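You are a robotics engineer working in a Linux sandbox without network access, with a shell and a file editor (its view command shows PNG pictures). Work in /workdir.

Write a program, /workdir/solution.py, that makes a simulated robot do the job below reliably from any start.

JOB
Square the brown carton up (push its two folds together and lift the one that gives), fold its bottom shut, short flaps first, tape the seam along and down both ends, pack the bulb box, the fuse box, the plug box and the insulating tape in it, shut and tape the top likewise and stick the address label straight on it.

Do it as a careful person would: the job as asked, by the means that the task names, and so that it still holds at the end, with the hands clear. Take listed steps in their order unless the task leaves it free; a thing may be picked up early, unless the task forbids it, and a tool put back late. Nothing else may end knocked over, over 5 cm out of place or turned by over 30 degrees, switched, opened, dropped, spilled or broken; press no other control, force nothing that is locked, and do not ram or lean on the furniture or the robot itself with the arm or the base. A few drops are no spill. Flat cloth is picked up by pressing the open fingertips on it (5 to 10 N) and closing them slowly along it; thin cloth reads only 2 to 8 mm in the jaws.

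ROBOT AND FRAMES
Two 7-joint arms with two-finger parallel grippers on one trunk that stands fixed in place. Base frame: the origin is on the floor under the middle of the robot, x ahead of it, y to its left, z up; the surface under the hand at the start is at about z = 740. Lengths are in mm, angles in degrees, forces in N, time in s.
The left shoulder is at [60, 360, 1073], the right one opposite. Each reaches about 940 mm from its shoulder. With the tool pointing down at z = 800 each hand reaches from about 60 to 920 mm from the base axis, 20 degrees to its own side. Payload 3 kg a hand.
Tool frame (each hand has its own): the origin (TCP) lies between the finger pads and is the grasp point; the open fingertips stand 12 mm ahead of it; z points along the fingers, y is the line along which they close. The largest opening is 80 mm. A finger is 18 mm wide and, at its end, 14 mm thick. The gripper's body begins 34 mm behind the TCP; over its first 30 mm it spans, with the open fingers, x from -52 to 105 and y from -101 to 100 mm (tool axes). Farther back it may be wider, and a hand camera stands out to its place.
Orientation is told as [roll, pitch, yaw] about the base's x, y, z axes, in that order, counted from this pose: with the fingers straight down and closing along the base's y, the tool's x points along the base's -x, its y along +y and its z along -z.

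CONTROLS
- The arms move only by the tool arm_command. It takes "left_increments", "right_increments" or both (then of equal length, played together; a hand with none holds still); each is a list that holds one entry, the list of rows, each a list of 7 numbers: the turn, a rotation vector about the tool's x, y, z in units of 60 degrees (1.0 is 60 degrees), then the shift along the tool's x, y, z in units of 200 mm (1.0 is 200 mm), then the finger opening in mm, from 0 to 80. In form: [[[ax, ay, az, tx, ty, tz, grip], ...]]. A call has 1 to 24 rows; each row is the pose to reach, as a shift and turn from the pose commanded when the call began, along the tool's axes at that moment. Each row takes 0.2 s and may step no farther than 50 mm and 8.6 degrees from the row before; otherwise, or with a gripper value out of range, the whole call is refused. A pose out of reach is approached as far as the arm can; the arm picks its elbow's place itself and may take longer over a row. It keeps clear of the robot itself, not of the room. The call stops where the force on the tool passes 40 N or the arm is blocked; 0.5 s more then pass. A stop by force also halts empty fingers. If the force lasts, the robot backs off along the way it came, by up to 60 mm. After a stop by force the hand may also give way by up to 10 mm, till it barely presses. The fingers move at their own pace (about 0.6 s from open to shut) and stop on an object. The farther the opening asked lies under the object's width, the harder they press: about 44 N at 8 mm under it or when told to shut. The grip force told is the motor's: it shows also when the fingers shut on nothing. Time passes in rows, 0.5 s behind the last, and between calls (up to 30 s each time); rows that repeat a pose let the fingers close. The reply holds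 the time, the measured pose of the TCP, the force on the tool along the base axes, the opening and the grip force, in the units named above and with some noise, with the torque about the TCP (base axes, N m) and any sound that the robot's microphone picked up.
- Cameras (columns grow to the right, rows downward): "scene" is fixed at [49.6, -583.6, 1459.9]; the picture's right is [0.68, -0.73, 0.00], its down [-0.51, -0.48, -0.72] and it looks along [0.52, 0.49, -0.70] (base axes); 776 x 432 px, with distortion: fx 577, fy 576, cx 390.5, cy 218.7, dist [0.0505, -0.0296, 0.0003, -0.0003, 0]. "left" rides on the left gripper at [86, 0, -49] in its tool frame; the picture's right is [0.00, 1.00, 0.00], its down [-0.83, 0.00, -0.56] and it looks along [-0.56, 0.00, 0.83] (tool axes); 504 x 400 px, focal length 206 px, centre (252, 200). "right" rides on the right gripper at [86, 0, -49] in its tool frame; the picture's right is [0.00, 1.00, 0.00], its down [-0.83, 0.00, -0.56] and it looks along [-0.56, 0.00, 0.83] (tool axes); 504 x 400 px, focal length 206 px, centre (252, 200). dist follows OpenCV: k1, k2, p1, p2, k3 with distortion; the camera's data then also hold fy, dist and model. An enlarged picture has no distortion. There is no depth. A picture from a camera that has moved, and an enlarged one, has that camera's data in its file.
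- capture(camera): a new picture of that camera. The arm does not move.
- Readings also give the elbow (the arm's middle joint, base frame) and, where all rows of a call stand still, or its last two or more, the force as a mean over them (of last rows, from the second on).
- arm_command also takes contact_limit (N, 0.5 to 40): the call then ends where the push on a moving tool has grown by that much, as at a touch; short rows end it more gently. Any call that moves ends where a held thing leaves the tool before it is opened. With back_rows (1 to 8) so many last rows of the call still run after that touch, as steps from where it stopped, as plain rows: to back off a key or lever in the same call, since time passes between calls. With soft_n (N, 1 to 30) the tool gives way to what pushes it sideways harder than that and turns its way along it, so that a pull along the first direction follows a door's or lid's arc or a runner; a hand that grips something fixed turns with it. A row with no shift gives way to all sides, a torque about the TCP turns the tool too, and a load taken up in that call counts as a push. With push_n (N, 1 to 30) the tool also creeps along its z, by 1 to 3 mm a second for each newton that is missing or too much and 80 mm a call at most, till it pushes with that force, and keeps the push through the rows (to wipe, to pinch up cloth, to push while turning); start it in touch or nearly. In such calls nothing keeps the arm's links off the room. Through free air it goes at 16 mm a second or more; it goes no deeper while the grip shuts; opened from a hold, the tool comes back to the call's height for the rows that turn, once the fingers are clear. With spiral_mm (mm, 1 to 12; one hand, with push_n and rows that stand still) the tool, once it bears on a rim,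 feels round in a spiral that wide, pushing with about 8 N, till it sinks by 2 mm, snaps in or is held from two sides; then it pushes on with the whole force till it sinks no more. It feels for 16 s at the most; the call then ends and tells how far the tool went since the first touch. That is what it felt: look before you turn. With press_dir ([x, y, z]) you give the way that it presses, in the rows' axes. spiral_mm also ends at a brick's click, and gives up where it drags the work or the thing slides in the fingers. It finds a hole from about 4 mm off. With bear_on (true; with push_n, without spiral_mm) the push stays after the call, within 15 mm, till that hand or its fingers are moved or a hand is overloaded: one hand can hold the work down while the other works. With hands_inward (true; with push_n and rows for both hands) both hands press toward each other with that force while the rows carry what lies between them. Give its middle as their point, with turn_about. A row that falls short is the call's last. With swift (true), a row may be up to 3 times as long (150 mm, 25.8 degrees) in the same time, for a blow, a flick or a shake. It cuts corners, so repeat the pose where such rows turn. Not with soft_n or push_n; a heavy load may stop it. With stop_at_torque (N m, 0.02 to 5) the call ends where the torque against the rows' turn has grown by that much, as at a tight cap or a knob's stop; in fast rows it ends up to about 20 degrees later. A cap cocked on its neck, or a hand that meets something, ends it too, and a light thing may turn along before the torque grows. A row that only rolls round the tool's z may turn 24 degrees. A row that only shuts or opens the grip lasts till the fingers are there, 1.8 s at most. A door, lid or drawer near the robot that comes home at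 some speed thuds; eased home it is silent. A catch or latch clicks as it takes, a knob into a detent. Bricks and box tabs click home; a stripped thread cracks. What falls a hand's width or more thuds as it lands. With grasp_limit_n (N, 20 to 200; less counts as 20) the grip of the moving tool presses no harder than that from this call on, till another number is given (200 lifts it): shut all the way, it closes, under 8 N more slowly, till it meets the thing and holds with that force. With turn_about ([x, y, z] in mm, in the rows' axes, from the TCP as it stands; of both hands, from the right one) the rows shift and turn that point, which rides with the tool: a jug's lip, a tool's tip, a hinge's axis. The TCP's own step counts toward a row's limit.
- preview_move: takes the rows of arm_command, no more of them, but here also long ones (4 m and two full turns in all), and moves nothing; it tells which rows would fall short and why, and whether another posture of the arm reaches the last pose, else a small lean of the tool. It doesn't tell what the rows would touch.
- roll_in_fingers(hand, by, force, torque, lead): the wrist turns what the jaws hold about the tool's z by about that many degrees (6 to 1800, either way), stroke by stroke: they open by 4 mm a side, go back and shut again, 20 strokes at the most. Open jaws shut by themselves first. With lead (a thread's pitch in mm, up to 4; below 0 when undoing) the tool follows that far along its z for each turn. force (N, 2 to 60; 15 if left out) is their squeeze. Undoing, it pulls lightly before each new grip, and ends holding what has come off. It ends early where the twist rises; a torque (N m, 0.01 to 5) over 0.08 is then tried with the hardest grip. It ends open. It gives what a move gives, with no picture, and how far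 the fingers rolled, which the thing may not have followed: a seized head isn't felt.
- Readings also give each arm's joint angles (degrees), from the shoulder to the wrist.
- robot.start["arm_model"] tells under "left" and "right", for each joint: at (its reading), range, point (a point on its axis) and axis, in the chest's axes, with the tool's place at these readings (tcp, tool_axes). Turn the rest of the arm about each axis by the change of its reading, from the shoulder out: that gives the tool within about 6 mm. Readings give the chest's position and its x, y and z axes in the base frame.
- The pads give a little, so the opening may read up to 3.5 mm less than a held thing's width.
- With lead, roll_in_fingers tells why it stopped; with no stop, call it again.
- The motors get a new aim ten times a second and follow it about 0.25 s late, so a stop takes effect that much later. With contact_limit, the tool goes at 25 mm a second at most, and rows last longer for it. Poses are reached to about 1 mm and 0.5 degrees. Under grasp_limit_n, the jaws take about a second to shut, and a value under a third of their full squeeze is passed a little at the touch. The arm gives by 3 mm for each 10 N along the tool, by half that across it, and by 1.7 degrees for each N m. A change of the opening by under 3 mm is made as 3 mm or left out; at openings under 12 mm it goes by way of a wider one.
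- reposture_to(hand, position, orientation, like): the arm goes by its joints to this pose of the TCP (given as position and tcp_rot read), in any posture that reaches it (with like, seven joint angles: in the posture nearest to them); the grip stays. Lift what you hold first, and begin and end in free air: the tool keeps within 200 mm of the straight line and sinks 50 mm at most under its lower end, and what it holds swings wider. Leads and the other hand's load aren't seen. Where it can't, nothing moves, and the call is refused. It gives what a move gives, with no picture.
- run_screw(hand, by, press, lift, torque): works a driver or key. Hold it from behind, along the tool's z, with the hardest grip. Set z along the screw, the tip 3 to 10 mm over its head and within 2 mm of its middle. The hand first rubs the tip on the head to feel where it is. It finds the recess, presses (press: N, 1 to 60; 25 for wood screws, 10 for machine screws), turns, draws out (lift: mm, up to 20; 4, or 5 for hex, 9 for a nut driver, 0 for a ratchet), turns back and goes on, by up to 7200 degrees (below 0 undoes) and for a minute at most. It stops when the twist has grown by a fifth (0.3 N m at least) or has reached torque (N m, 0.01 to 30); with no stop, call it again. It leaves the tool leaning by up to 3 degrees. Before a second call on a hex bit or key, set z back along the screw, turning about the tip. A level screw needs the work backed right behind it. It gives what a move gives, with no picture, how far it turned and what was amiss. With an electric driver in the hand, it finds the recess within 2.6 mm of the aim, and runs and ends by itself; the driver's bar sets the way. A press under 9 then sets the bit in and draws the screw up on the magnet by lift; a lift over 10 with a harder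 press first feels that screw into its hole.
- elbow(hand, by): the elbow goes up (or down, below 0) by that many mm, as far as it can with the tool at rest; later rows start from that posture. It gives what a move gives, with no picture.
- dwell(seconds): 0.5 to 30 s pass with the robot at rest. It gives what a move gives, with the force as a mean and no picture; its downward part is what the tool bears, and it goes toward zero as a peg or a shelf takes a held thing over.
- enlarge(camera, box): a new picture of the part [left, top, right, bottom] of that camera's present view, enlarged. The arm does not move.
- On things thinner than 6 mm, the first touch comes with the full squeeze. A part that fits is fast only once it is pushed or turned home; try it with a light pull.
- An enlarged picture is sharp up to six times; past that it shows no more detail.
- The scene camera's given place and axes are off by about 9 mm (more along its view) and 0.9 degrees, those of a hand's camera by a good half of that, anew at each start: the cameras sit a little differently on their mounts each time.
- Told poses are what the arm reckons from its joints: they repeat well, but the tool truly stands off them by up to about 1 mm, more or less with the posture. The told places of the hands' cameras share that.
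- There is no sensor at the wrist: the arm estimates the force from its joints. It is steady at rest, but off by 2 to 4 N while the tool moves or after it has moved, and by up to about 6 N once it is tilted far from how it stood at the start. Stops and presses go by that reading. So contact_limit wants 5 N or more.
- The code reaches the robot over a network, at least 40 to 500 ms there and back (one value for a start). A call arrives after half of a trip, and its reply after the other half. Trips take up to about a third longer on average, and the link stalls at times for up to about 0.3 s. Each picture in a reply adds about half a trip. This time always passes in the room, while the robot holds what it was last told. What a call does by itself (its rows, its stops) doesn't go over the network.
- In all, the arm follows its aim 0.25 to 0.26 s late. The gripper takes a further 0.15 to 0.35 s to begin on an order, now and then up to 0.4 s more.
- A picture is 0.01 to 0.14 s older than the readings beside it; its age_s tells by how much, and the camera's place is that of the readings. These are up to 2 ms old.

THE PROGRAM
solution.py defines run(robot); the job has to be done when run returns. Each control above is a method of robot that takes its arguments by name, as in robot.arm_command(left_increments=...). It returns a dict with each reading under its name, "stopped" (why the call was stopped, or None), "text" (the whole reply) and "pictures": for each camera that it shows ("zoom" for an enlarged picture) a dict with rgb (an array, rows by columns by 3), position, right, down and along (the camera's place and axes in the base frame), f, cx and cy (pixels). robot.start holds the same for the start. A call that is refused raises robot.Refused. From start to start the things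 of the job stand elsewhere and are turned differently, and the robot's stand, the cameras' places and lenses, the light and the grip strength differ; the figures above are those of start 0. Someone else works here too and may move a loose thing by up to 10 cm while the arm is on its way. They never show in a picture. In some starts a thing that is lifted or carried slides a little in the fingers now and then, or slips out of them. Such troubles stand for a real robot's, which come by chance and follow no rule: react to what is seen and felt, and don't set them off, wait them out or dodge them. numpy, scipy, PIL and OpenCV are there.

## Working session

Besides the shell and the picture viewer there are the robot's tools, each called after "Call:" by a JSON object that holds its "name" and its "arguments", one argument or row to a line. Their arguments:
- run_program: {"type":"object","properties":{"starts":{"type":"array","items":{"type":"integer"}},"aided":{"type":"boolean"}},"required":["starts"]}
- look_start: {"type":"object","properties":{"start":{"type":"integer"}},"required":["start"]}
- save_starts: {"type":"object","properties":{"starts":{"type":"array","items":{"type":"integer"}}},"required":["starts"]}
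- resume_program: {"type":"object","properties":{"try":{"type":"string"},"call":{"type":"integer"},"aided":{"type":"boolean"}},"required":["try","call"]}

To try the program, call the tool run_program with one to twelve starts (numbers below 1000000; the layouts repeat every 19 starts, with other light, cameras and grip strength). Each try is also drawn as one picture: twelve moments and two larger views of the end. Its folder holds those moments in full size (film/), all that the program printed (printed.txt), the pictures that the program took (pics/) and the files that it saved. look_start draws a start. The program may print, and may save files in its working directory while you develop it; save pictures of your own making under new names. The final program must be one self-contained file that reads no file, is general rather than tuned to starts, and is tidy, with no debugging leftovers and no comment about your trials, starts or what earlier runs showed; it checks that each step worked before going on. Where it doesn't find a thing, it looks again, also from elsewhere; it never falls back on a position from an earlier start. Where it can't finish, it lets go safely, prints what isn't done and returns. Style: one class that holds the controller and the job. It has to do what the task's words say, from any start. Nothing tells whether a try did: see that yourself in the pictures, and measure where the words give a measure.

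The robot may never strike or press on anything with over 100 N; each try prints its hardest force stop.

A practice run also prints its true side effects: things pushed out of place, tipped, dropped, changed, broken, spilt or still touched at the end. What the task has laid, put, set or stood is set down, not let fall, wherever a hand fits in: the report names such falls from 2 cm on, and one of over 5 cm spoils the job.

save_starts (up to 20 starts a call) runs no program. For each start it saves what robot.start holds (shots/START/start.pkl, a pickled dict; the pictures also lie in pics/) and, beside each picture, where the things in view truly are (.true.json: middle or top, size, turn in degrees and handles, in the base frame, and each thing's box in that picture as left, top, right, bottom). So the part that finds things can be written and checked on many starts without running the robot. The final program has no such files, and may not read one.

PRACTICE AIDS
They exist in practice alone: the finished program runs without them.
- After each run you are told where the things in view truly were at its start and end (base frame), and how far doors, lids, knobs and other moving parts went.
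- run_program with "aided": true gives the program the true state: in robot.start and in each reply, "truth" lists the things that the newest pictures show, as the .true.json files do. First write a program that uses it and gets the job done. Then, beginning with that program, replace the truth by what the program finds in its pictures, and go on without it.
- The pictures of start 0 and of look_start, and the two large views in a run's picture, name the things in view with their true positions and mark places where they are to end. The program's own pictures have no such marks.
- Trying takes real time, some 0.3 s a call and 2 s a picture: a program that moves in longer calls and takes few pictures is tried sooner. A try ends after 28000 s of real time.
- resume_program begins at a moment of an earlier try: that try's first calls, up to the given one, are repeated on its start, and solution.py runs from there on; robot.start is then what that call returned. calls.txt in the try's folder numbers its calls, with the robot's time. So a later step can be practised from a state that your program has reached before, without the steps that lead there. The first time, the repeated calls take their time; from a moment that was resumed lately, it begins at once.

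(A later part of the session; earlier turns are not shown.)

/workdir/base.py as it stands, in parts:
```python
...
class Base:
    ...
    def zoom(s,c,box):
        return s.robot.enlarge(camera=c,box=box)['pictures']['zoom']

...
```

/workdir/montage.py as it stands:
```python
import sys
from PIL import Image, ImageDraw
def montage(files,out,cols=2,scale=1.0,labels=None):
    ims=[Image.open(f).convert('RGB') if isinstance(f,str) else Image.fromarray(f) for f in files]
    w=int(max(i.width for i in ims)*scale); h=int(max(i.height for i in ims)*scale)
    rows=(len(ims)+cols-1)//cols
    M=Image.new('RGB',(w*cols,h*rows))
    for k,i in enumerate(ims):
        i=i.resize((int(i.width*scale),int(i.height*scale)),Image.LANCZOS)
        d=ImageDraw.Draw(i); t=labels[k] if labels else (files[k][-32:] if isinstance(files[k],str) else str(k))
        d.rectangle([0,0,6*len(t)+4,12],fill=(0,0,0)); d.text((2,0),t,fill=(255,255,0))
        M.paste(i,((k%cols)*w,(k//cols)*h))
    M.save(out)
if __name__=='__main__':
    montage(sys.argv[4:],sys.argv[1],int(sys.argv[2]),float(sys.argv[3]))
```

```bash
cd /workdir && cp solution.py solution_dev_124.py && cp final_124.py solution.py && wc -l solution.py && ls runs | tail -15 && diff -rq src src_124
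```

```text
2414 solution.py
119_start157
120_start157
121_start157
122_start157
123_start157
124_start164
124_start165
124_start166
124_start167
124_start168
124_start169
124_start170
124_start171
124_start172
124_start173
```

```bash
cd /workdir && cat show.py && ls runs/124_start164 && ls runs/124_start164/film && ls runs/124_start164/pics | wc -l && cat runs/124_start164/printed.txt | head -30
```

```text
import sys,glob,numpy as np
from PIL import Image
from montage import montage
# usage: show.py pattern cols scale gamma [slice] [run]
R=sorted(glob.glob('runs/*'))[-1] if len(sys.argv)<7 else glob.glob('runs/%s*'%sys.argv[6])[0]
f=sorted(glob.glob(R+'/'+sys.argv[1]))
if len(sys.argv)>5: f=eval('f[%s]'%sys.argv[5]) if ':' in sys.argv[5] else [f[i] for i in eval('[%s]'%sys.argv[5])]
g=float(sys.argv[4])
montage([(255*(np.array(Image.open(x).convert('RGB'))/255)**g).astype('uint8') for x in f],'v/a.png',int(sys.argv[2]),float(sys.argv[3]),[x.split('/')[-1] for x in f])
calls.txt
film
film.png
pics
printed.txt
solution.py
00_0s.png
01_35s.png
02_86s.png
03_122s.png
04_206s.png
05_309s.png
06_477s.png
07_667s.png
08_865s.png
09_1027s.png
10_1201s.png
11_1361s.png
220
Trouble: stopped in row 6 (right hand): the held thing left the tool; the commanded pose is now the measured one
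```

```bash
cd /workdir && grep -n "def " src/d_job.py | head -150
```

```text
3:    def frame_of(self, across):
8:    def station(self, outline, depth, works, arriving, gap=(25, 4), turns=(-10, 0, 10, 20, 30)):
12:        def rated(work, places, tries):
41:    def room_on_way(self, outline, starts, ends, count=10, name='carton'):
46:    def way_cost(self, outline, start, end, name='carton'):
51:    def work(self, legs, **outcome):
65:    def cost_of(self, legs, but=('carton',)):
69:    def circle(radius):
74:    def rectangle(ahead, aside):
81:    def fold_pose(hand, opened, lift, lean, force, slide):
92:    def squaring(self):
94:        def over(hand, height):
97:        def away(hand, aside, height):
100:        def arc(rows, step, wait=0):
115:    def dragging(self, start, end):
120:        def press(hand, place, height, apart, nearer):
127:        def legs(*spread):
135:    def room_to_slide(self, starts, ends):
140:    def next_slide(self, here, goal):
152:    def square_up(self):
157:            def sliding(place):
178:    def pad_pose(hand, place, level, half, lean, tilt, offset):
184:    def standing_up(self, start, end):
189:        def pads(hand, place, level, half, tilt):
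200:    def stand_up(self):
208:    def tipping(self, start, end, second):
215:        def pads(hand, place, level, half, tilt, offset=contact):
234:    def tip_on_end(self):
244:    def tip_upright(self):
254:    def carrying(self, hand, flap, flip, end):
261:        def pinch(share, height, opening):
270:    def hugging(self, across, end):
274:        def pads(hand, share, height, gap):
282:    def carries(self, end):
289:    def best_carrying(self, frame, across):
303:    def carry_for(self, works, across, depth=85, extra=lambda place: 0, outline=None, **choice):
316:    def flap_pose(hand, stance, long, angle, radius, lean, gap=0, hook=False):
326:    def short_folding(self, stance):
328:        def tips(hand, *row):
338:    def long_folding(self, stance):
339:        def tips(hand, *row):
346:    def spreading(self, most=90):
348:        def hooks(hand, angle, radius, gap=0):
355:    def raising(self):
357:        def tips(hand, *row):
364:    def doable(self, legs, across):
371:    def spread_flaps(self):
376:    def raise_flaps(self):
382:    def fold_short(self):
388:    def stroke_costs(self, places, tries=24):
394:    def access(self, place, flaps, legs, name):
402:    def carry_to_tape(self, *works):
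403:        def crowding(place):
410:    def fold_long(self):
420:    def top(self):
423:    def wielding(self, pose):
427:    def hold_gun(self, seat):
432:    def rolling(self, x, z, tilt, pry=0):
440:    def holding_down(self, x, z, azimuth):
445:    def taping(self, level=ROLLER_RADIUS, near=-ROLLER_OUT, pry=12):
468:    def whole_stroke(self):
471:    def over_gun(self, place, height, opening, back=0):
475:    def gun_taking(self, place=None):
479:    def take_gun(self):
481:        def over(*rows):
507:    def right_gun(self):
530:    def make_room(self):
532:        def nearness(places):
542:    def room_by_gun(self, points):
547:    def topplings(self):
549:        def finish():
566:    def swinging(flip, *rows):
573:    def swings(self):
575:        def finish(laying, place):
595:    def gun_layings(self, flip):
612:    def see_gun(self):
616:        def build(seat):
631:    def return_gun(self):
632:        def over(*rows):
650:    def press_tail(self, pose_of, heights, rise=0):
655:        def firm():
666:    def stroke(self):
670:        def gun(*row):
673:        def go(part, **felt):
694:    def tape_seen(self, end):
703:        def band(view, x, z):
721:    def taped(self):
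729:    def tape(self):
743:    def fetch_gun(self):
752:    def packing_costs(self, places):
754:        def putting(hand, k):
769:    def inside_costs(self, points):
778:    def holding(size, point, yaw, holds, opening):
784:    def hull_of(poses):
788:    def tightness(self, poses, solids, back=UP):
794:    def rims_of(self, name, place):
799:    def grasps(self, name, source, solids, longest=100):
818:    def crowding(self, place):
828:    def transfers(self, name, source, spot, yaws, longest=100):
847:    def small_things():
851:    def over(pose):
854:    def packings(self, name, source):
861:    def too_tall(self, name):
864:    def next_transfer(self, name, source):
885:    def sweeping(self, poses, costs, shift, solids):
900:    def sweep(self, name, legs, end):
905:    def draw_out(self, name):
925:    def lay_down(self, name):
943:    def take(self, name, hand, grasp):
967:    def slide_in_jaws(self, name, hand, place, height):
973:        def covered(slide):
978:    def allow_for_slide(self, name, hand, release, place, height):
994:    def set_down(self, name, hand, grasp, release, place):
1018:    def pack(self, name):
1019:        def room_gained(places):
1046:    def label_pose(edge, flip, x, z, pitch, opening):
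1051:    def label_taking(self, hand, flip):
1052:        def tips(*rows):
1060:    def label_laying(self, hand, flip, azimuth=None):
1062:        def tips(*rows):
1077:    def laying_costs(self, places, tries=20):
1082:    def label_access(self, place):
1085:    def label_pressing(self, hand, flip):
1087:        def tips(x, z):
1092:    def label_seen(self):
1101:    def label(self):
1125:    def label_ways(self):
1134:    def lay_label(self):
1136:        def lay():
1151:    def pick_up(self, hand, name, put_back):
1155:    def put_down(self, hand, name, place):
1159:    def empty(self, hand):
1162:    def holds(self, hand):
1165:    def let_go(self):
1181:    def attempt(self, step):
1190:    def steps(self):
1191:        def shutting(end):
1203:    def clear(self):
1207:    def run(self):
1216:def run(robot):
```

```bash
cd /workdir && ls runs/124_start166/pics | grep png | tr '\n' ' ' ; echo; sed -n 1,12p runs/124_start166/calls.txt; cat montage.py; sed -n 640,750p src/d_job.py
```

```text
000_left.png 000_right.png 000_scene.png 006_right.png 007_zoom.png 010_right.png 011_zoom.png 015_right.png 016_zoom.png 020_right.png 022_zoom.png 026_right.png 027_zoom.png 036_left.png 037_zoom.png 042_left.png 043_zoom.png 048_left.png 049_zoom.png 053_left.png 054_zoom.png 061_right.png 067_left.png 085_zoom.png 086_zoom.png 087_left.png 088_right.png 103_zoom.png 104_zoom.png 105_left.png 106_right.png 121_zoom.png 122_zoom.png 123_left.png 125_right.png 151_zoom.png 152_zoom.png 153_left.png 154_right.png 173_zoom.png 174_zoom.png 175_left.png 176_right.png 191_zoom.png 192_zoom.png 193_left.png 194_right.png 207_zoom.png 208_zoom.png 209_left.png 210_right.png 227_zoom.png 228_zoom.png 229_left.png 230_right.png 235_zoom.png 259_zoom.png 324_zoom.png 331_zoom.png 332_zoom.png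 336_zoom.png 341_zoom.png 362_zoom.png 363_zoom.png 364_left.png 365_right.png 383_zoom.png 384_zoom.png 385_left.png 386_right.png 397_zoom.png 398_zoom.png 399_left.png 400_right.png 406_zoom.png 415_right.png 419_right.png 425_zoom.png 439_right.png 443_right.png 448_zoom.png 461_right.png 466_right.png 473_zoom.png 488_right.png 492_right.png 499_zoom.png 500_zoom.png 512_zoom.png 513_zoom.png 526_zoom.png 527_zoom.png 540_zoom.png 541_zoom.png 553_zoom.png 554_zoom.png 571_zoom.png 572_zoom.png 578_zoom.png 598_zoom.png 657_zoom.png 662_zoom.png 663_zoom.png 667_zoom.png 673_zoom.png 678_zoom.png 716_zoom.png 717_zoom.png 722_zoom.png 
1 1.6 s arm_command
2 2.9 s reposture_to
3 4.5 s reposture_to
4 5.3 s arm_command
5 5.4 s capture
6 5.5 s enlarge
7 7.9 s reposture_to
8 9.4 s arm_command
9 9.5 s capture
10 9.6 s enlarge
11 11.3 s reposture_to
12 12.1 s arm_command
import sys
from PIL import Image, ImageDraw
def montage(files,out,cols=2,scale=1.0,labels=None):
    ims=[Image.open(f).convert('RGB') if isinstance(f,str) else Image.fromarray(f) for f in files]
    w=int(max(i.width for i in ims)*scale); h=int(max(i.height for i in ims)*scale)
    rows=(len(ims)+cols-1)//cols
    M=Image.new('RGB',(w*cols,h*rows))
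    for k,i in enumerate(ims):
        i=i.resize((int(i.width*scale),int(i.height*scale)),Image.LANCZOS)
        d=ImageDraw.Draw(i); t=labels[k] if labels else (files[k][-32:] if isinstance(files[k],str) else str(k))
        d.rectangle([0,0,6*len(t)+4,12],fill=(0,0,0)); d.text((2,0),t,fill=(255,255,0))
        M.paste(i,((k%cols)*w,(k//cols)*h))
    M.save(out)
if __name__=='__main__':
    montage(sys.argv[4:],sys.argv[1],int(sys.argv[2]),float(sys.argv[3]))
        leaving = [{'right': [shifted(self.aim['right'], -8 * heading(self.gun_home[2]), 44)], 'step': 4},
                   {'right': over((150, 44, 14)), 'step': 20}]
        self.put_down('right', 'tape gun', self.gun_home)
        self.play(leaving)
        self.trail = []
        self.find_near('right', 'tape gun', 10)
        x, y, yaw = self.places['tape gun'] - self.gun_home
        if not self.lies['tape gun'] and np.hypot(x, y) < 20 and abs(wrap(yaw)) < 12:
            self.gun_home = None

    def press_tail(self, pose_of, heights, rise=0):
        """Rolls tape onto an end wall.  At each height the hand pries on till the tape is heard to unroll.  Each
        degree that the jaws do not give way to lifts the roller by a rise.  Gives the last pry."""
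        pry, shut = 0, self.opening('right')

        def firm():
            return max(0, pry - 2.9 * (self.opening('right') - shut))

        for height in heights:
            rips = self.rips
            for pry in np.arange(pry, 21, 1.5):
                self.play([{'right': [pose_of(height - rise * firm(), pry)], 'step': 4, 'hold': 2}])
                if self.rips > rips or firm() > 6.5:
                    break
        return pry

    def stroke(self):
        """Draws one length of tape.  The roller feels for the carton's top and for its near end."""
        frame = self.frame_of(False)

        def gun(*row):
            return pose_at(self.rolling(*row), frame)

        def go(part, **felt):
            self.play(at_place(self.taping(**felt)[part], frame))

        self.stage(at_place(self.whole_stroke(), frame))
        self.see_gun()
        self.stage(at_place(self.whole_stroke(), frame))
        go('to far end')
        self.press_tail(lambda z, pry: gun(ROLLER_OUT, z, -6, pry), (-44, -27, -8))
        go('to top')
        rips, levels = self.rips, np.arange(21, 2, -1.5)
        level = levels[self.feel('right', [gun(96, z, -11) for z in levels], lambda force, _: force[2] > 8.5)]
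        go('tacking', level=level)
        if self.rips == rips:
            raise RuntimeError('the tape does not stick')
        go('along', level=level)
        rips, walls = self.rips, np.arange(-9, 16, 1.5) - ROLLER_OUT
        near = walls[self.feel('right', [gun(x, -7, -72) for x in walls], lambda force, parted: (
            self.rips > rips or parted > 0.5 or force @ heading(frame[2]) < -8))]
        pry = self.press_tail(lambda z, pry: gun(near, z, -72, -pry), (-7, -25, -44)[self.rips > rips:], 2.5)
        go('away', near=near, pry=pry)

    def tape_seen(self, end):
        """Whether tape covers one half of the seam, and on how many of three spots down that end it lies.
        Glare can hide it, so what isn't seen is looked for from another side too."""
        frame = self.frame_of(False) + (0, 0, 90 - 90 * end)
        origin, axes = vec(frame[0], frame[1], self.top()), yawed(frame[2])
        wall = HALF_LENGTH + CARD
        corner = origin + axes @ vec(wall, 0, -10)
        spots = [(x, 0) for x in range(15, 101, 17)] + [(wall, z) for z in (-13, -30, -48)]

        def band(view, x, z):
            """Whether the colour changes at one edge of the band at least."""
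            points = np.array([[(x, y + dy, z + dz) for dy in range(-3, 4) for dz in (-2, 0, 2)]
                               for y in (-34, -14, 14, 34)])
            colours = np.median(self.sample(view['chroma'], self.project(view, origin + points @ axes.T), np.nan), 1)
            return (np.linalg.norm(colours[[1, 2]] - colours[[0, 3]], axis=1) > 0.17).any()

        seen, azimuths = np.zeros(len(spots), bool), frame[2] + 180 + np.arange(-60, 61, 20)
        for _ in range(2):
            hand = self.face(corner, (230, 280), azimuths, (45, 55))
            view = self.look(hand, [solid(corner, ORIGIN)], 110)
            seen |= [band(view, *spot) for spot in spots]
            if seen[:6].sum() > 3 and seen[6:].all():
                break
            along = view['axes'][:, 2]
            azimuths = azimuths[np.abs(wrap(azimuths - np.degrees(np.arctan2(along[1], along[0])))) > 30]
        return seen[:6].sum() > 3, seen[6:].sum()

    def taped(self):
        """Whether tape lies along the seam and down both ends.  After a second stroke, shorter tails will do."""
        self.see_carton({'flaps': SHUT})
        seams, tails = zip(*map(self.tape_seen, (1, -1)))
        if not any(seams):
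            self.see_carton({'flaps': SPRUNG})
        return all(seams) and min(tails) >= (3 if self.strokes < 2 else 2)

    def tape(self):
        """Draws a length of tape, unless one has been drawn that is yet to be looked at."""
        if self.strokes == self.strokes_seen:
            self.fetch_gun()
            if self.stroke_costs([self.frame_of(False)], 150)[0] >= NO_GO:
                self.carry_to_tape()
            self.take_gun()
            self.stroke()
            self.strokes += 1
            self.return_gun()
        done = self.taped()
        self.strokes_seen = self.strokes
        return done

    def fetch_gun(self):
        """Takes the gun back to its place if it has been left elsewhere."""
        if self.gun_home is not None:
            self.take_gun()
            self.return_gun()
        return self.gun_home is None

    # ------------------------------------------------------------------ packing
```

```bash
cd /workdir && python3 - <<'E'
import glob,re,json,numpy as np
for R in sorted(glob.glob('runs/124_*')):
    f=sorted(glob.glob(R+'/pics/*zoom.png'))
    n=[int(x.split('/')[-1][:3]) if x.split('/')[-1][3]=='_' else int(x.split('/')[-1][:4]) for x in f]
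    print(R[-3:], sorted(n)[16:])
print(open(glob.glob('runs/124_start166/pics/336*json')[0]).read()[:600])
E
```

```text
164 [164, 172, 187, 188, 207, 208, 216, 242, 304, 310, 311, 315, 321, 341, 342, 364, 365, 378, 379, 388, 406, 425, 444, 464, 465, 477, 478, 496, 497, 512, 513, 526, 527, 544, 545, 549, 571, 632, 636, 637, 638, 639, 643, 644, 649, 654, 661, 702, 703, 707, 736, 751]
165 [154, 158, 163, 169, 186, 187, 212, 213, 234, 235, 251, 252, 268, 269, 284, 285, 292, 313, 375, 381, 382, 388, 393, 412, 413, 433, 434, 447, 448, 456, 460, 477, 495, 523, 563, 564, 569, 596, 597, 608, 609, 625, 626, 639, 640, 654, 655, 666, 667, 680, 681, 686, 705, 758, 762, 763, 767, 789, 814, 818, 819, 822, 844, 904, 909, 910, 926, 927, 930, 949, 1001, 1006, 1007]
166 [152, 173, 174, 191, 192, 207, 208, 227, 228, 235, 259, 324, 331, 332, 336, 341, 362, 363, 383, 384, 397, 398, 406, 425, 448, 473, 499, 500, 512, 513, 526, 527, 540, 541, 553, 554, 571, 572, 578, 598, 657, 662, 663, 667, 673, 678, 716, 717, 722]
167 [164, 180, 181, 201, 202, 209, 234, 293, 298, 299, 304, 309, 329, 330, 352, 353, 366, 367, 374, 390, 409, 432, 456, 457, 468, 469, 485, 486, 501, 502, 516, 517, 532, 533, 537, 558, 617, 622, 623, 629, 634, 641, 681, 682, 687]
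168 [161, 177, 178, 198, 199, 206, 233, 296, 301, 302, 307, 312, 332, 333, 355, 356, 370, 371, 380, 399, 416, 432, 454, 481, 482, 494, 495, 511, 512, 525, 526, 540, 541, 556, 557, 562, 582, 633, 639, 640, 645, 668, 729, 734, 735, 741, 746, 753, 794, 795, 801]
169 [162, 178, 179, 198, 199, 206, 233, 295, 300, 301, 306, 311, 331, 332, 354, 355, 367, 368, 376, 394, 411, 434, 458, 459, 470, 471, 487, 488, 501, 502, 515, 516, 534, 535, 539, 563, 623, 628, 629, 634, 640, 646, 686, 687, 692]
170 [128, 144, 145, 171, 172, 193, 194, 202, 218, 219, 235, 236, 255, 256, 263, 288, 347, 352, 353, 357, 365, 370, 391, 392, 412, 413, 426, 427, 435, 450, 470, 501, 526, 527, 539, 540, 556, 557, 571, 572, 586, 587, 605, 606, 612, 635, 695, 701, 702, 706, 713, 719, 760, 761, 766]
171 [160, 176, 177, 196, 197, 205, 232, 297, 302, 303, 307, 312, 333, 334, 354, 355, 368, 369, 376, 391, 407, 427, 445, 446, 458, 459, 475, 476, 489, 490, 503, 504, 520, 521, 526, 544, 600, 605, 606, 613, 618, 624, 662, 663, 668]
172 [160, 177, 178, 197, 198, 205, 231, 292, 298, 299, 300, 301, 306, 307, 311, 316, 319, 335, 358, 359, 360, 361, 382, 383, 397, 398, 407, 426, 443, 468, 496, 497, 508, 509, 525, 526, 539, 540, 554, 555, 571, 572, 578, 600, 657, 662, 663, 669, 673, 680, 721, 722, 728]
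173 [165, 180, 181, 201, 202, 208, 233, 291, 296, 297, 302, 307, 327, 328, 336, 354, 355, 368, 369, 376, 394, 415, 435, 461, 462, 473, 474, 490, 491, 504, 505, 520, 521, 536, 537, 543, 562, 619, 624, 625, 631, 636, 643, 683, 684, 689]
{"position": [524.1, 92.8, 1105.5], "right": [0.982, 0.1885, 0.0021], "down": [0.1321, -0.696, 0.7059], "along": [0.1345, -0.6929, -0.7083], "f": 508.7, "cx": 252.4, "cy": 200.1, "age_s": 0.016}
```

```bash
cd /workdir && python3 - <<'E'
import glob,numpy as np
from PIL import Image
from montage import montage
sel={164:(315,321,545),166:(336,341,572),167:(304,309,533),168:(307,312,557),169:(306,311,535),170:(365,370,606),171:(307,312,521),172:(311,316,572),173:(302,307,537)}
for part,keys in enumerate(([164,166,167,168,169],[170,171,172,173])):
    ims=[];labs=[]
    for s in keys:
        for n in sel[s]:
            a=np.array(Image.open(f'runs/124_start{s}/pics/{n:03d}_zoom.png').convert('RGB'))/255
            ims.append((255*a**0.7).astype('uint8'));labs.append(f'{s} {n}')
    ims=[np.array(Image.fromarray(i).resize((420,330))) for i in ims]
    montage(ims,f'v/chk{part}.png',3,1.0,labs)
E
```

```text
(no output)
```

View /workdir/v/chk0.png

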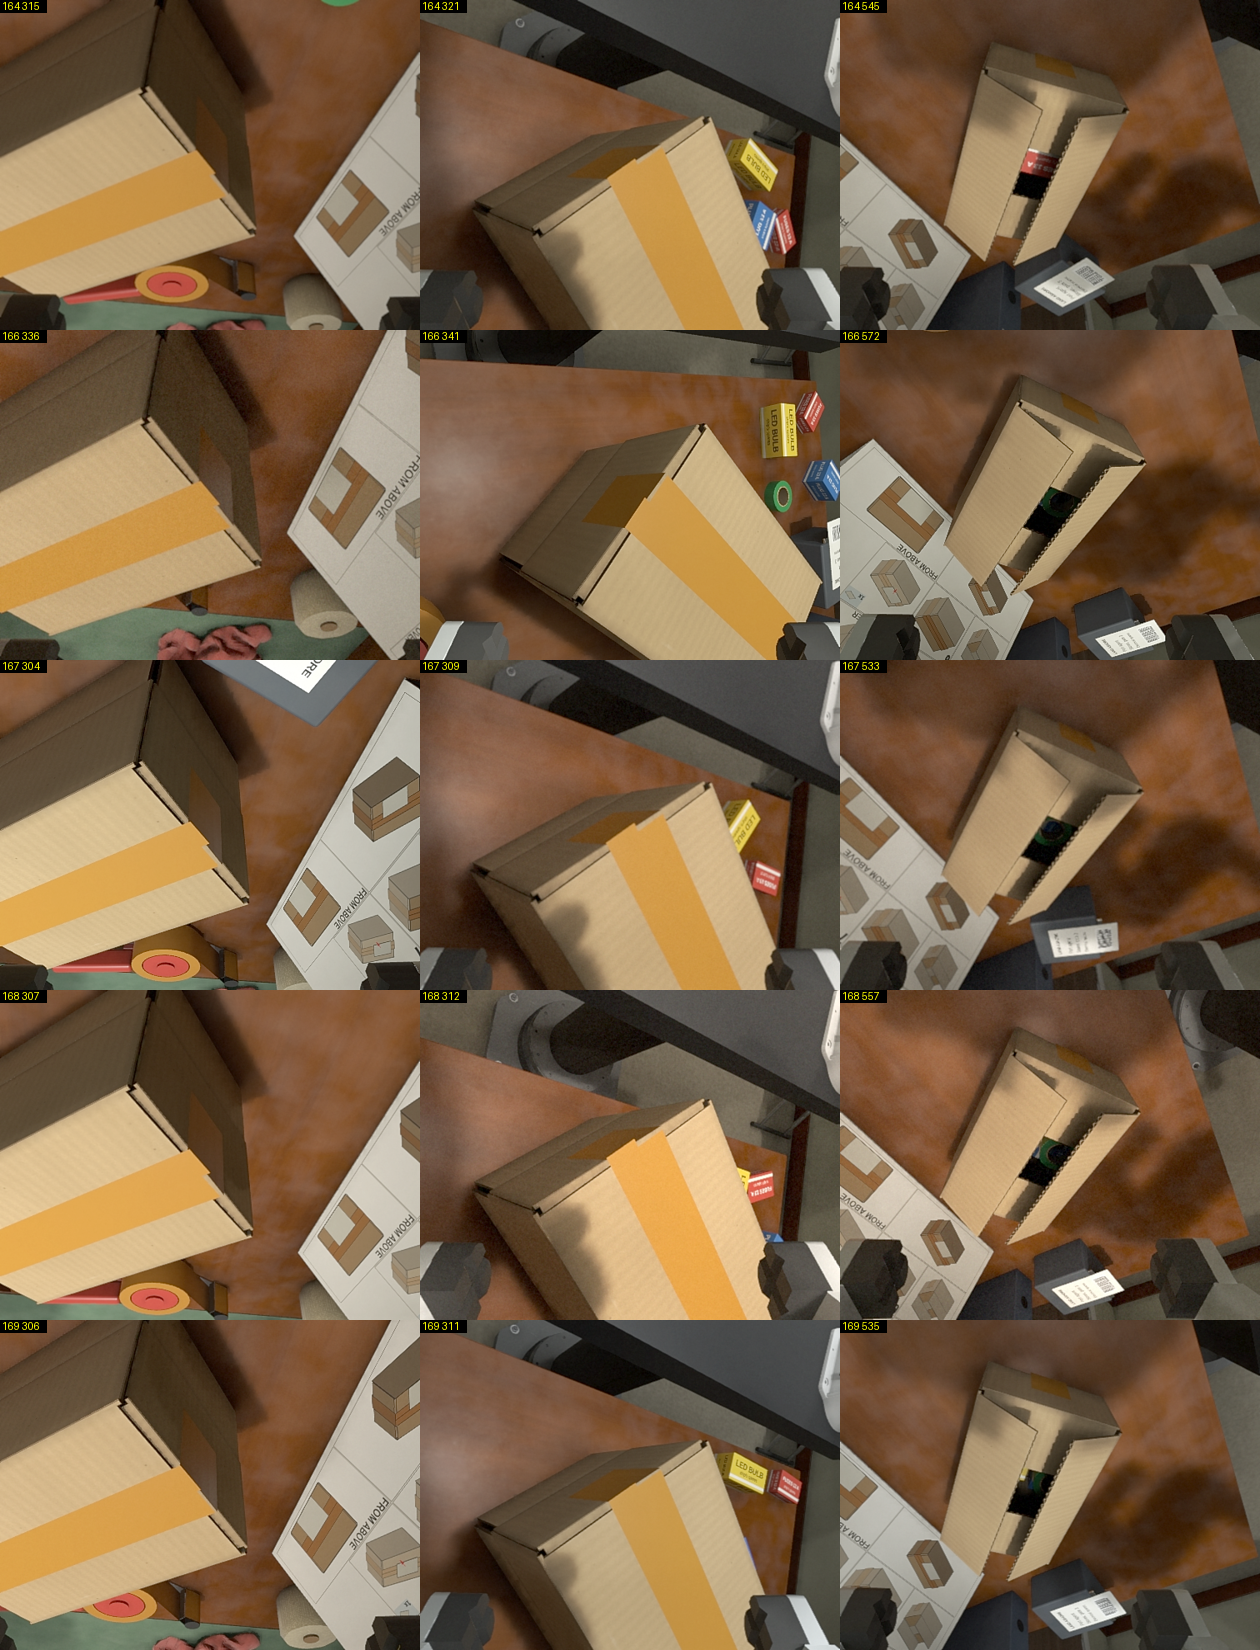

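View /workdir/v/chk1.png

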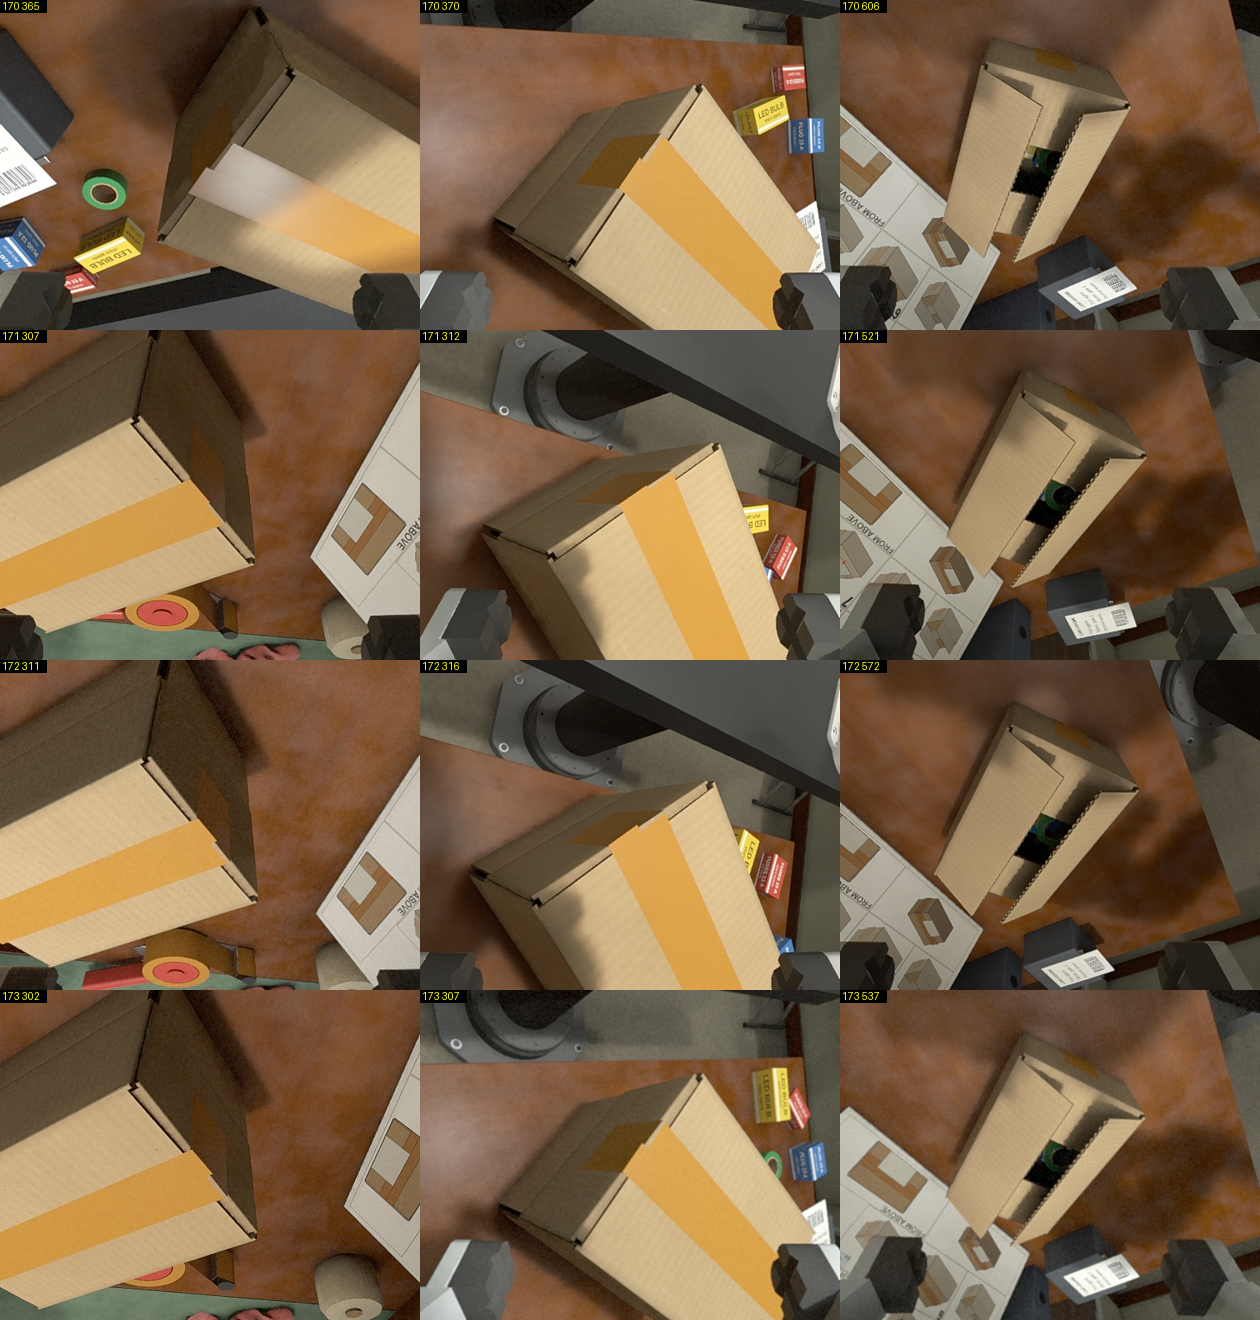

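```bash
cd /workdir && python3 - <<'E'
import glob,numpy as np
from PIL import Image
from montage import montage
sel={164:464,166:499,167:456,168:481,169:458,170:526,171:445,172:496,173:461}
ims=[];labs=[]
for s,n in sel.items():
    for k in (n,n+1):
        a=np.array(Image.open(f'runs/124_start{s}/pics/{k:03d}_zoom.png').convert('RGB'))/255
        ims.append(np.array(Image.fromarray((255*a**0.5).astype('uint8')).resize((378,300))));labs.append(f'{s} {k}')
montage(ims,'v/chk2.png',4,1.0,labs)
E
```

```text
(no output)
```

View /workdir/v/chk2.png

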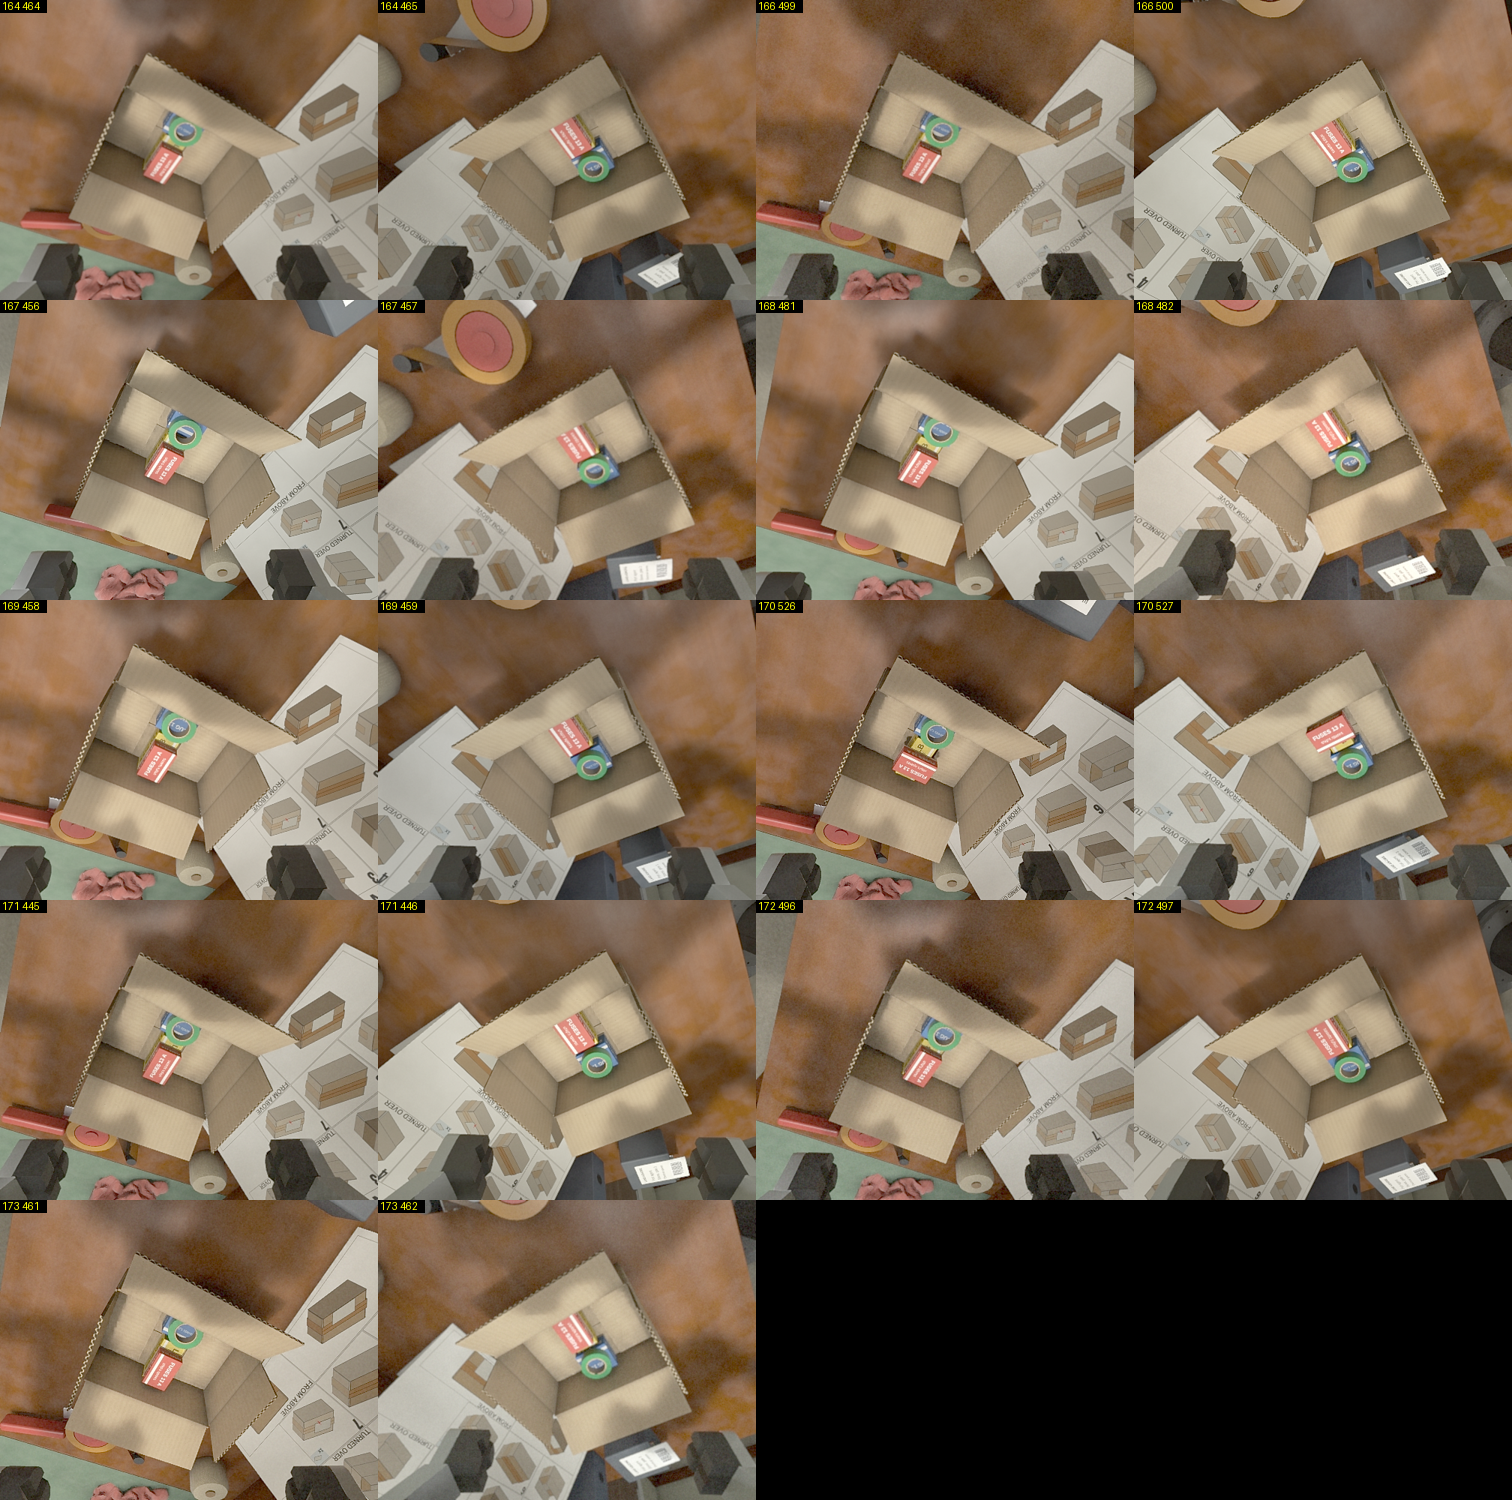

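```bash
cd /workdir && cat runs/124_start165/printed.txt; python3 - <<'E'
import glob,numpy as np
from PIL import Image
from montage import montage
ims=[];labs=[]
for k in [596,597,608,609,625,626,639,640,654,655,666,667,680,681,762,763,818,819,909,910]:
        a=np.array(Image.open(f'runs/124_start165/pics/{k:03d}_zoom.png').convert('RGB'))/255
        ims.append(np.array(Image.fromarray((255*a**0.6).astype('uint8')).resize((378,300))));labs.append(f'{k}')
montage(ims,'v/chk2.png',4,1.0,labs)
E
sed -n 310,470p src/d_job.py
```

```text
Backing off: stopped in row 11 (left hand): the force on the tool passed its limit at 44 N (the readings are from after the stop); the commanded pose is now the measured one
Trouble: the insulating tape does not go down
Trouble: the tape does not stick
Trouble: stopped in row 2 (left hand): the force on the tool passed its limit at 53 N (the readings are from after the stop); the commanded pose is now the measured one
Trouble: the hand feels nothing where it should
Trouble: the tape does not stick
Not done: taping the top, sticking the label on, putting the tape gun back.
                return
            self.work(legs, place=end)

    # ------------------------------------------------------------------ flaps

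    @staticmethod
    def flap_pose(hand, stance, long, angle, radius, lean, gap=0, hook=False):
        """The inner fingertip on the flap at the hand's side: on its outside, or hooked behind it."""
        k = SIDE[hand]
        hinge = vec(0, k * ((HALF_WIDTH if long else HALF_LENGTH) + CARD / 2),
                    MIDDLE_LEVEL[stance] + (LONG_WALL if long else SHORT_WALL))
        tip, outside = vec(0, -k * sin(angle), cos(angle)), vec(0, k * cos(angle), sin(angle))
        edge = 52 if angle + lean < 90 and not hook else 40
        return touching(hinge + radius * tip + outside * (CARD / 2 + gap) * (-1 if hook else 1),
                        leaning(hand, lean), vec(0, -k * edge, 12), 80)

    def short_folding(self, stance):
        """Both short flaps, pressed well past level and held there, so that they spring back to level."""
        def tips(hand, *row):
            return self.flap_pose(hand, stance, False, *row)

        return [both(tips, [(0, 140, 30, 25), (0, 50, 30, 18)], step=25),
                both(tips, [(angle, 50, 30 - angle / 6) for angle in range(0, 91, 10)], step=8,
                     options={'contact_limit': 20}),
                both(tips, [(angle, 48 - (angle - 90) * 0.15, 15) for angle in range(100, 151, 10)], step=12, wait=15),
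                both(tips, [(angle, 45, 15) for angle in range(140, 64, -15)], step=12),
                both(tips, [(50, 50, 20), (10, 150, 30)], step=25)]

    def long_folding(self, stance):
        def tips(hand, *row):
            return self.flap_pose(hand, stance, True, *row)

        return [both(tips, [(0, 150, 42, 25), (0, 52, 42, 18)]),
                both(tips, [(angle, 52 - angle / 9, 42) for angle in range(0, 91, 10)], step=8, wait=12),
                both(tips, [(75, 45, 42), (60, 48, 42), (45, 50, 42, 5), (20, 150, 42, 20)], step=15)]

    def spreading(self, most=90):
        """Bend the long flaps outward."""
        def hooks(hand, angle, radius, gap=0):
            return self.flap_pose(hand, 'upright', True, -angle, radius, 22 - min(angle, most) / 8, gap, True)

        return [both(hooks, [(0, 150, 12), (0, 56, 12)], step=25),
                both(hooks, [(angle, 56) for angle in np.linspace(10, most, 9)], step=8, wait=12),
                both(hooks, [(most * 2 / 3, 56), (most / 3, 56, 5), (most / 6, 150)], step=15)]

    def raising(self):
        """Bring the long flaps back up.  They stay leaning out a little, or the short ones would jam on them."""
        def tips(hand, *row):
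            return self.flap_pose(hand, 'upright', True, *row)

        return [both(tips, [(-35, 170, 35, 20), (-50, 100, 35, 20), (-50, 62, 35, 14)], step=20),
                both(tips, [(angle, 60, 35) for angle in (-40, -30, -20, -10, 0, 8)], step=8, hold=10),
                both(tips, [(-15, 60, 35, 5), (-18, 150, 35, 10)], step=15)]

    def doable(self, legs, across):
        """Lays legs out on the carton, after carrying it elsewhere if the arms can't run them where it stands."""
        frame = self.frame_of(across)
        if abs(frame[2]) > 55 or self.rate(legs, [frame], 150)[0][0] >= NO_GO:
            self.carry_for([legs], across)
        return at_place(legs, self.frame_of(across))

    def spread_flaps(self):
        """Makes room for the hand."""
        self.work(self.doable(self.spreading(), False), flaps=SPREAD)
        return self.flaps[::2].max() < -40

    def raise_flaps(self):
        self.see_carton()
        legs = self.raising() if self.flaps[::2].max() < 0 else self.spreading(22)
        self.work(self.doable(legs, False), flaps=(-6, 0, -6, 0))
        return self.flaps[::2].max() < 0 and self.flaps[::2].min() > -22

    def fold_short(self):
        if self.stance == 'upright' and self.flaps[::2].max() > 2:
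            self.raise_flaps()
        self.work(self.doable(self.short_folding(self.stance), True), flaps=(self.flaps[0], 90, self.flaps[2], 90))
        return self.flaps[1::2].min() > 82

    def stroke_costs(self, places, tries=24):
        self.hold_gun(GUN_SEAT)
        costs = self.rate(self.whole_stroke(), places, tries)[0]
        self.loads['right'] = NO_LOAD
        return costs

    def access(self, place, flaps, legs, name):
        """What legs on another thing cost while the carton stands at a place."""
        here = self.things['carton']
        self.things['carton'] = placed([bounds(carton_shape(self.stance, 0, flaps))], place)
        cost = self.cost_of(legs, [name])
        self.things['carton'] = here
        return cost

    def carry_to_tape(self, *works):
        def crowding(place):
            cost = self.access(place, SPRUNG, self.gun_taking(), 'tape gun')
            return cost + (min(self.label_access(place), 20) if self.stance == 'upright' else 0)

        later = self.tipping(ORIGIN, ORIGIN, 0)[:2] if self.stance == 'inverted' else self.laying_costs
        self.carry_for([self.stroke_costs, *works, later], False, 112, crowding, turns=(10, 20, 30, 40, 50))

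    def fold_long(self):
        """Folds the long flaps at the place where the seam will be taped.  They spring half open again."""
        if self.flaps[::2].max() < 15:
            self.carry_to_tape(self.long_folding(self.stance))
        self.work(at_place(self.long_folding(self.stance), self.frame_of(False)), flaps=SPRUNG)
        self.strokes = self.strokes_seen = 0
        return self.flaps[::2].min() > 35

    # ------------------------------------------------------------------ taping

    def top(self):
        return MIDDLE_LEVEL[self.stance] + LONG_WALL + CARD / 2

    def wielding(self, pose):
        """The hand's pose that gives the held gun a pose."""
        return touching(pose[0], pose[1] @ about(LEFT, -self.seat[2]), vec(self.seat[0], 0, self.seat[1]), pose[2])

    def hold_gun(self, seat):
        self.seat = seat
        self.loads['right'] = np.column_stack([GUN_SPHERES[:, :3] @ about(LEFT, -seat[2]) + (seat[0], 0, seat[1]),
                                               GUN_SPHERES[:, 3]])

    def rolling(self, x, z, tilt, pry=0):
        """The pose that has the roller so far beyond and above the middle of the carton's top.  With pry the
        hand turns on against the grip, which then presses the roller to a wall like a spring."""
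        along, aside = vec(-sin(tilt), 0, -cos(tilt)), vec(cos(tilt), 0, -sin(tilt))
        position, axes, opening = self.wielding(
            touching(vec(x, 0, self.top() + z), axes_from(np.cross(-along, aside), aside), ROLLER, 0))
        return position, axes @ yawed(pry), opening

    def holding_down(self, x, z, azimuth):
        """One fingertip on each long flap, with the hand leaning toward an azimuth."""
        axes = yawed(azimuth) @ about(LEFT, 28) @ yawed(180) @ FINGERS_DOWN
        return touching(vec(x, 0, self.top() + z), axes, vec(9, 0, 12), 80)

    def taping(self, level=ROLLER_RADIUS, near=-ROLLER_OUT, pry=12):
        """The stroke, part by part.  The roller goes up the far end, along the seam at a level, down the near
        end and away till the tape parts.  The left hand holds the flaps down ahead of it, then behind it."""
        gun, holder, far = self.rolling, self.holding_down, ROLLER_OUT
        return {
            'to far end': [{'left': [holder(-50, 100, 126)], 'right': [gun(140, 110, -6)]},
                           {'left': [holder(-50, 40, 126)]}, {'left': [holder(-50, -4, 126)], 'step': 8, 'hold': 2},
                           {'right': [gun(140, 40, -6)], 'step': 15},
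                           {'right': [gun(136, -44, -6)], 'step': 5, 'options': {'contact_limit': 16}}],
            'up': [{'right': [gun(far, -44, -6, pry), gun(far, -8, -6, pry)]}],
            'to top': [{'right': [gun(far, -8, -6), gun(far + 5, -8, -6)], 'step': 4, 'turn': 3},
                       {'right': [gun(far + 5, 26, -8), gun(96, 26, -11)], 'step': 8, 'hold': 1}],
            'tacking': [{'right': [gun(96, level, -11), gun(50, level, -11)], 'step': 5, 'hold': 2}],
            'along': [{'left': [holder(-50, 20, 126)], 'step': 6}, {'left': [shifted(holder(0, 60, 100), 150 * LEFT)]},
                      {'right': [gun(-104, level, -11)], 'step': 7, 'hold': 2},
                      {'right': [gun(-104, level + 12, -11), gun(-125, 26, -35)], 'step': 8},
                      {'left': [holder(60, 50, 80)]}, {'left': [holder(60, -4, 80)], 'step': 6, 'hold': 2},
                      {'right': [gun(-far - 12, 22, -72), gun(-far - 12, -7, -72)], 'step': 10, 'turn': 4, 'hold': 2}],
            'down': [{'right': [gun(near, -7, -72, -pry), gun(near, -42, -72, -pry)]}],
            'away': [{'right': [gun(near - 24, -40, -72, -pry), gun(near - 48, -35, -60), gun(-210, -35, -30),
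                                gun(-250, -35, 0)], 'step': 10, 'turn': 4, 'hold': 1},
                     {'right': [gun(-250, 100, 0)], 'step': 25}, {'left': [holder(60, 130, 80)], 'step': 15}]}

    def whole_stroke(self):
        return sum(self.taping().values(), [])
```

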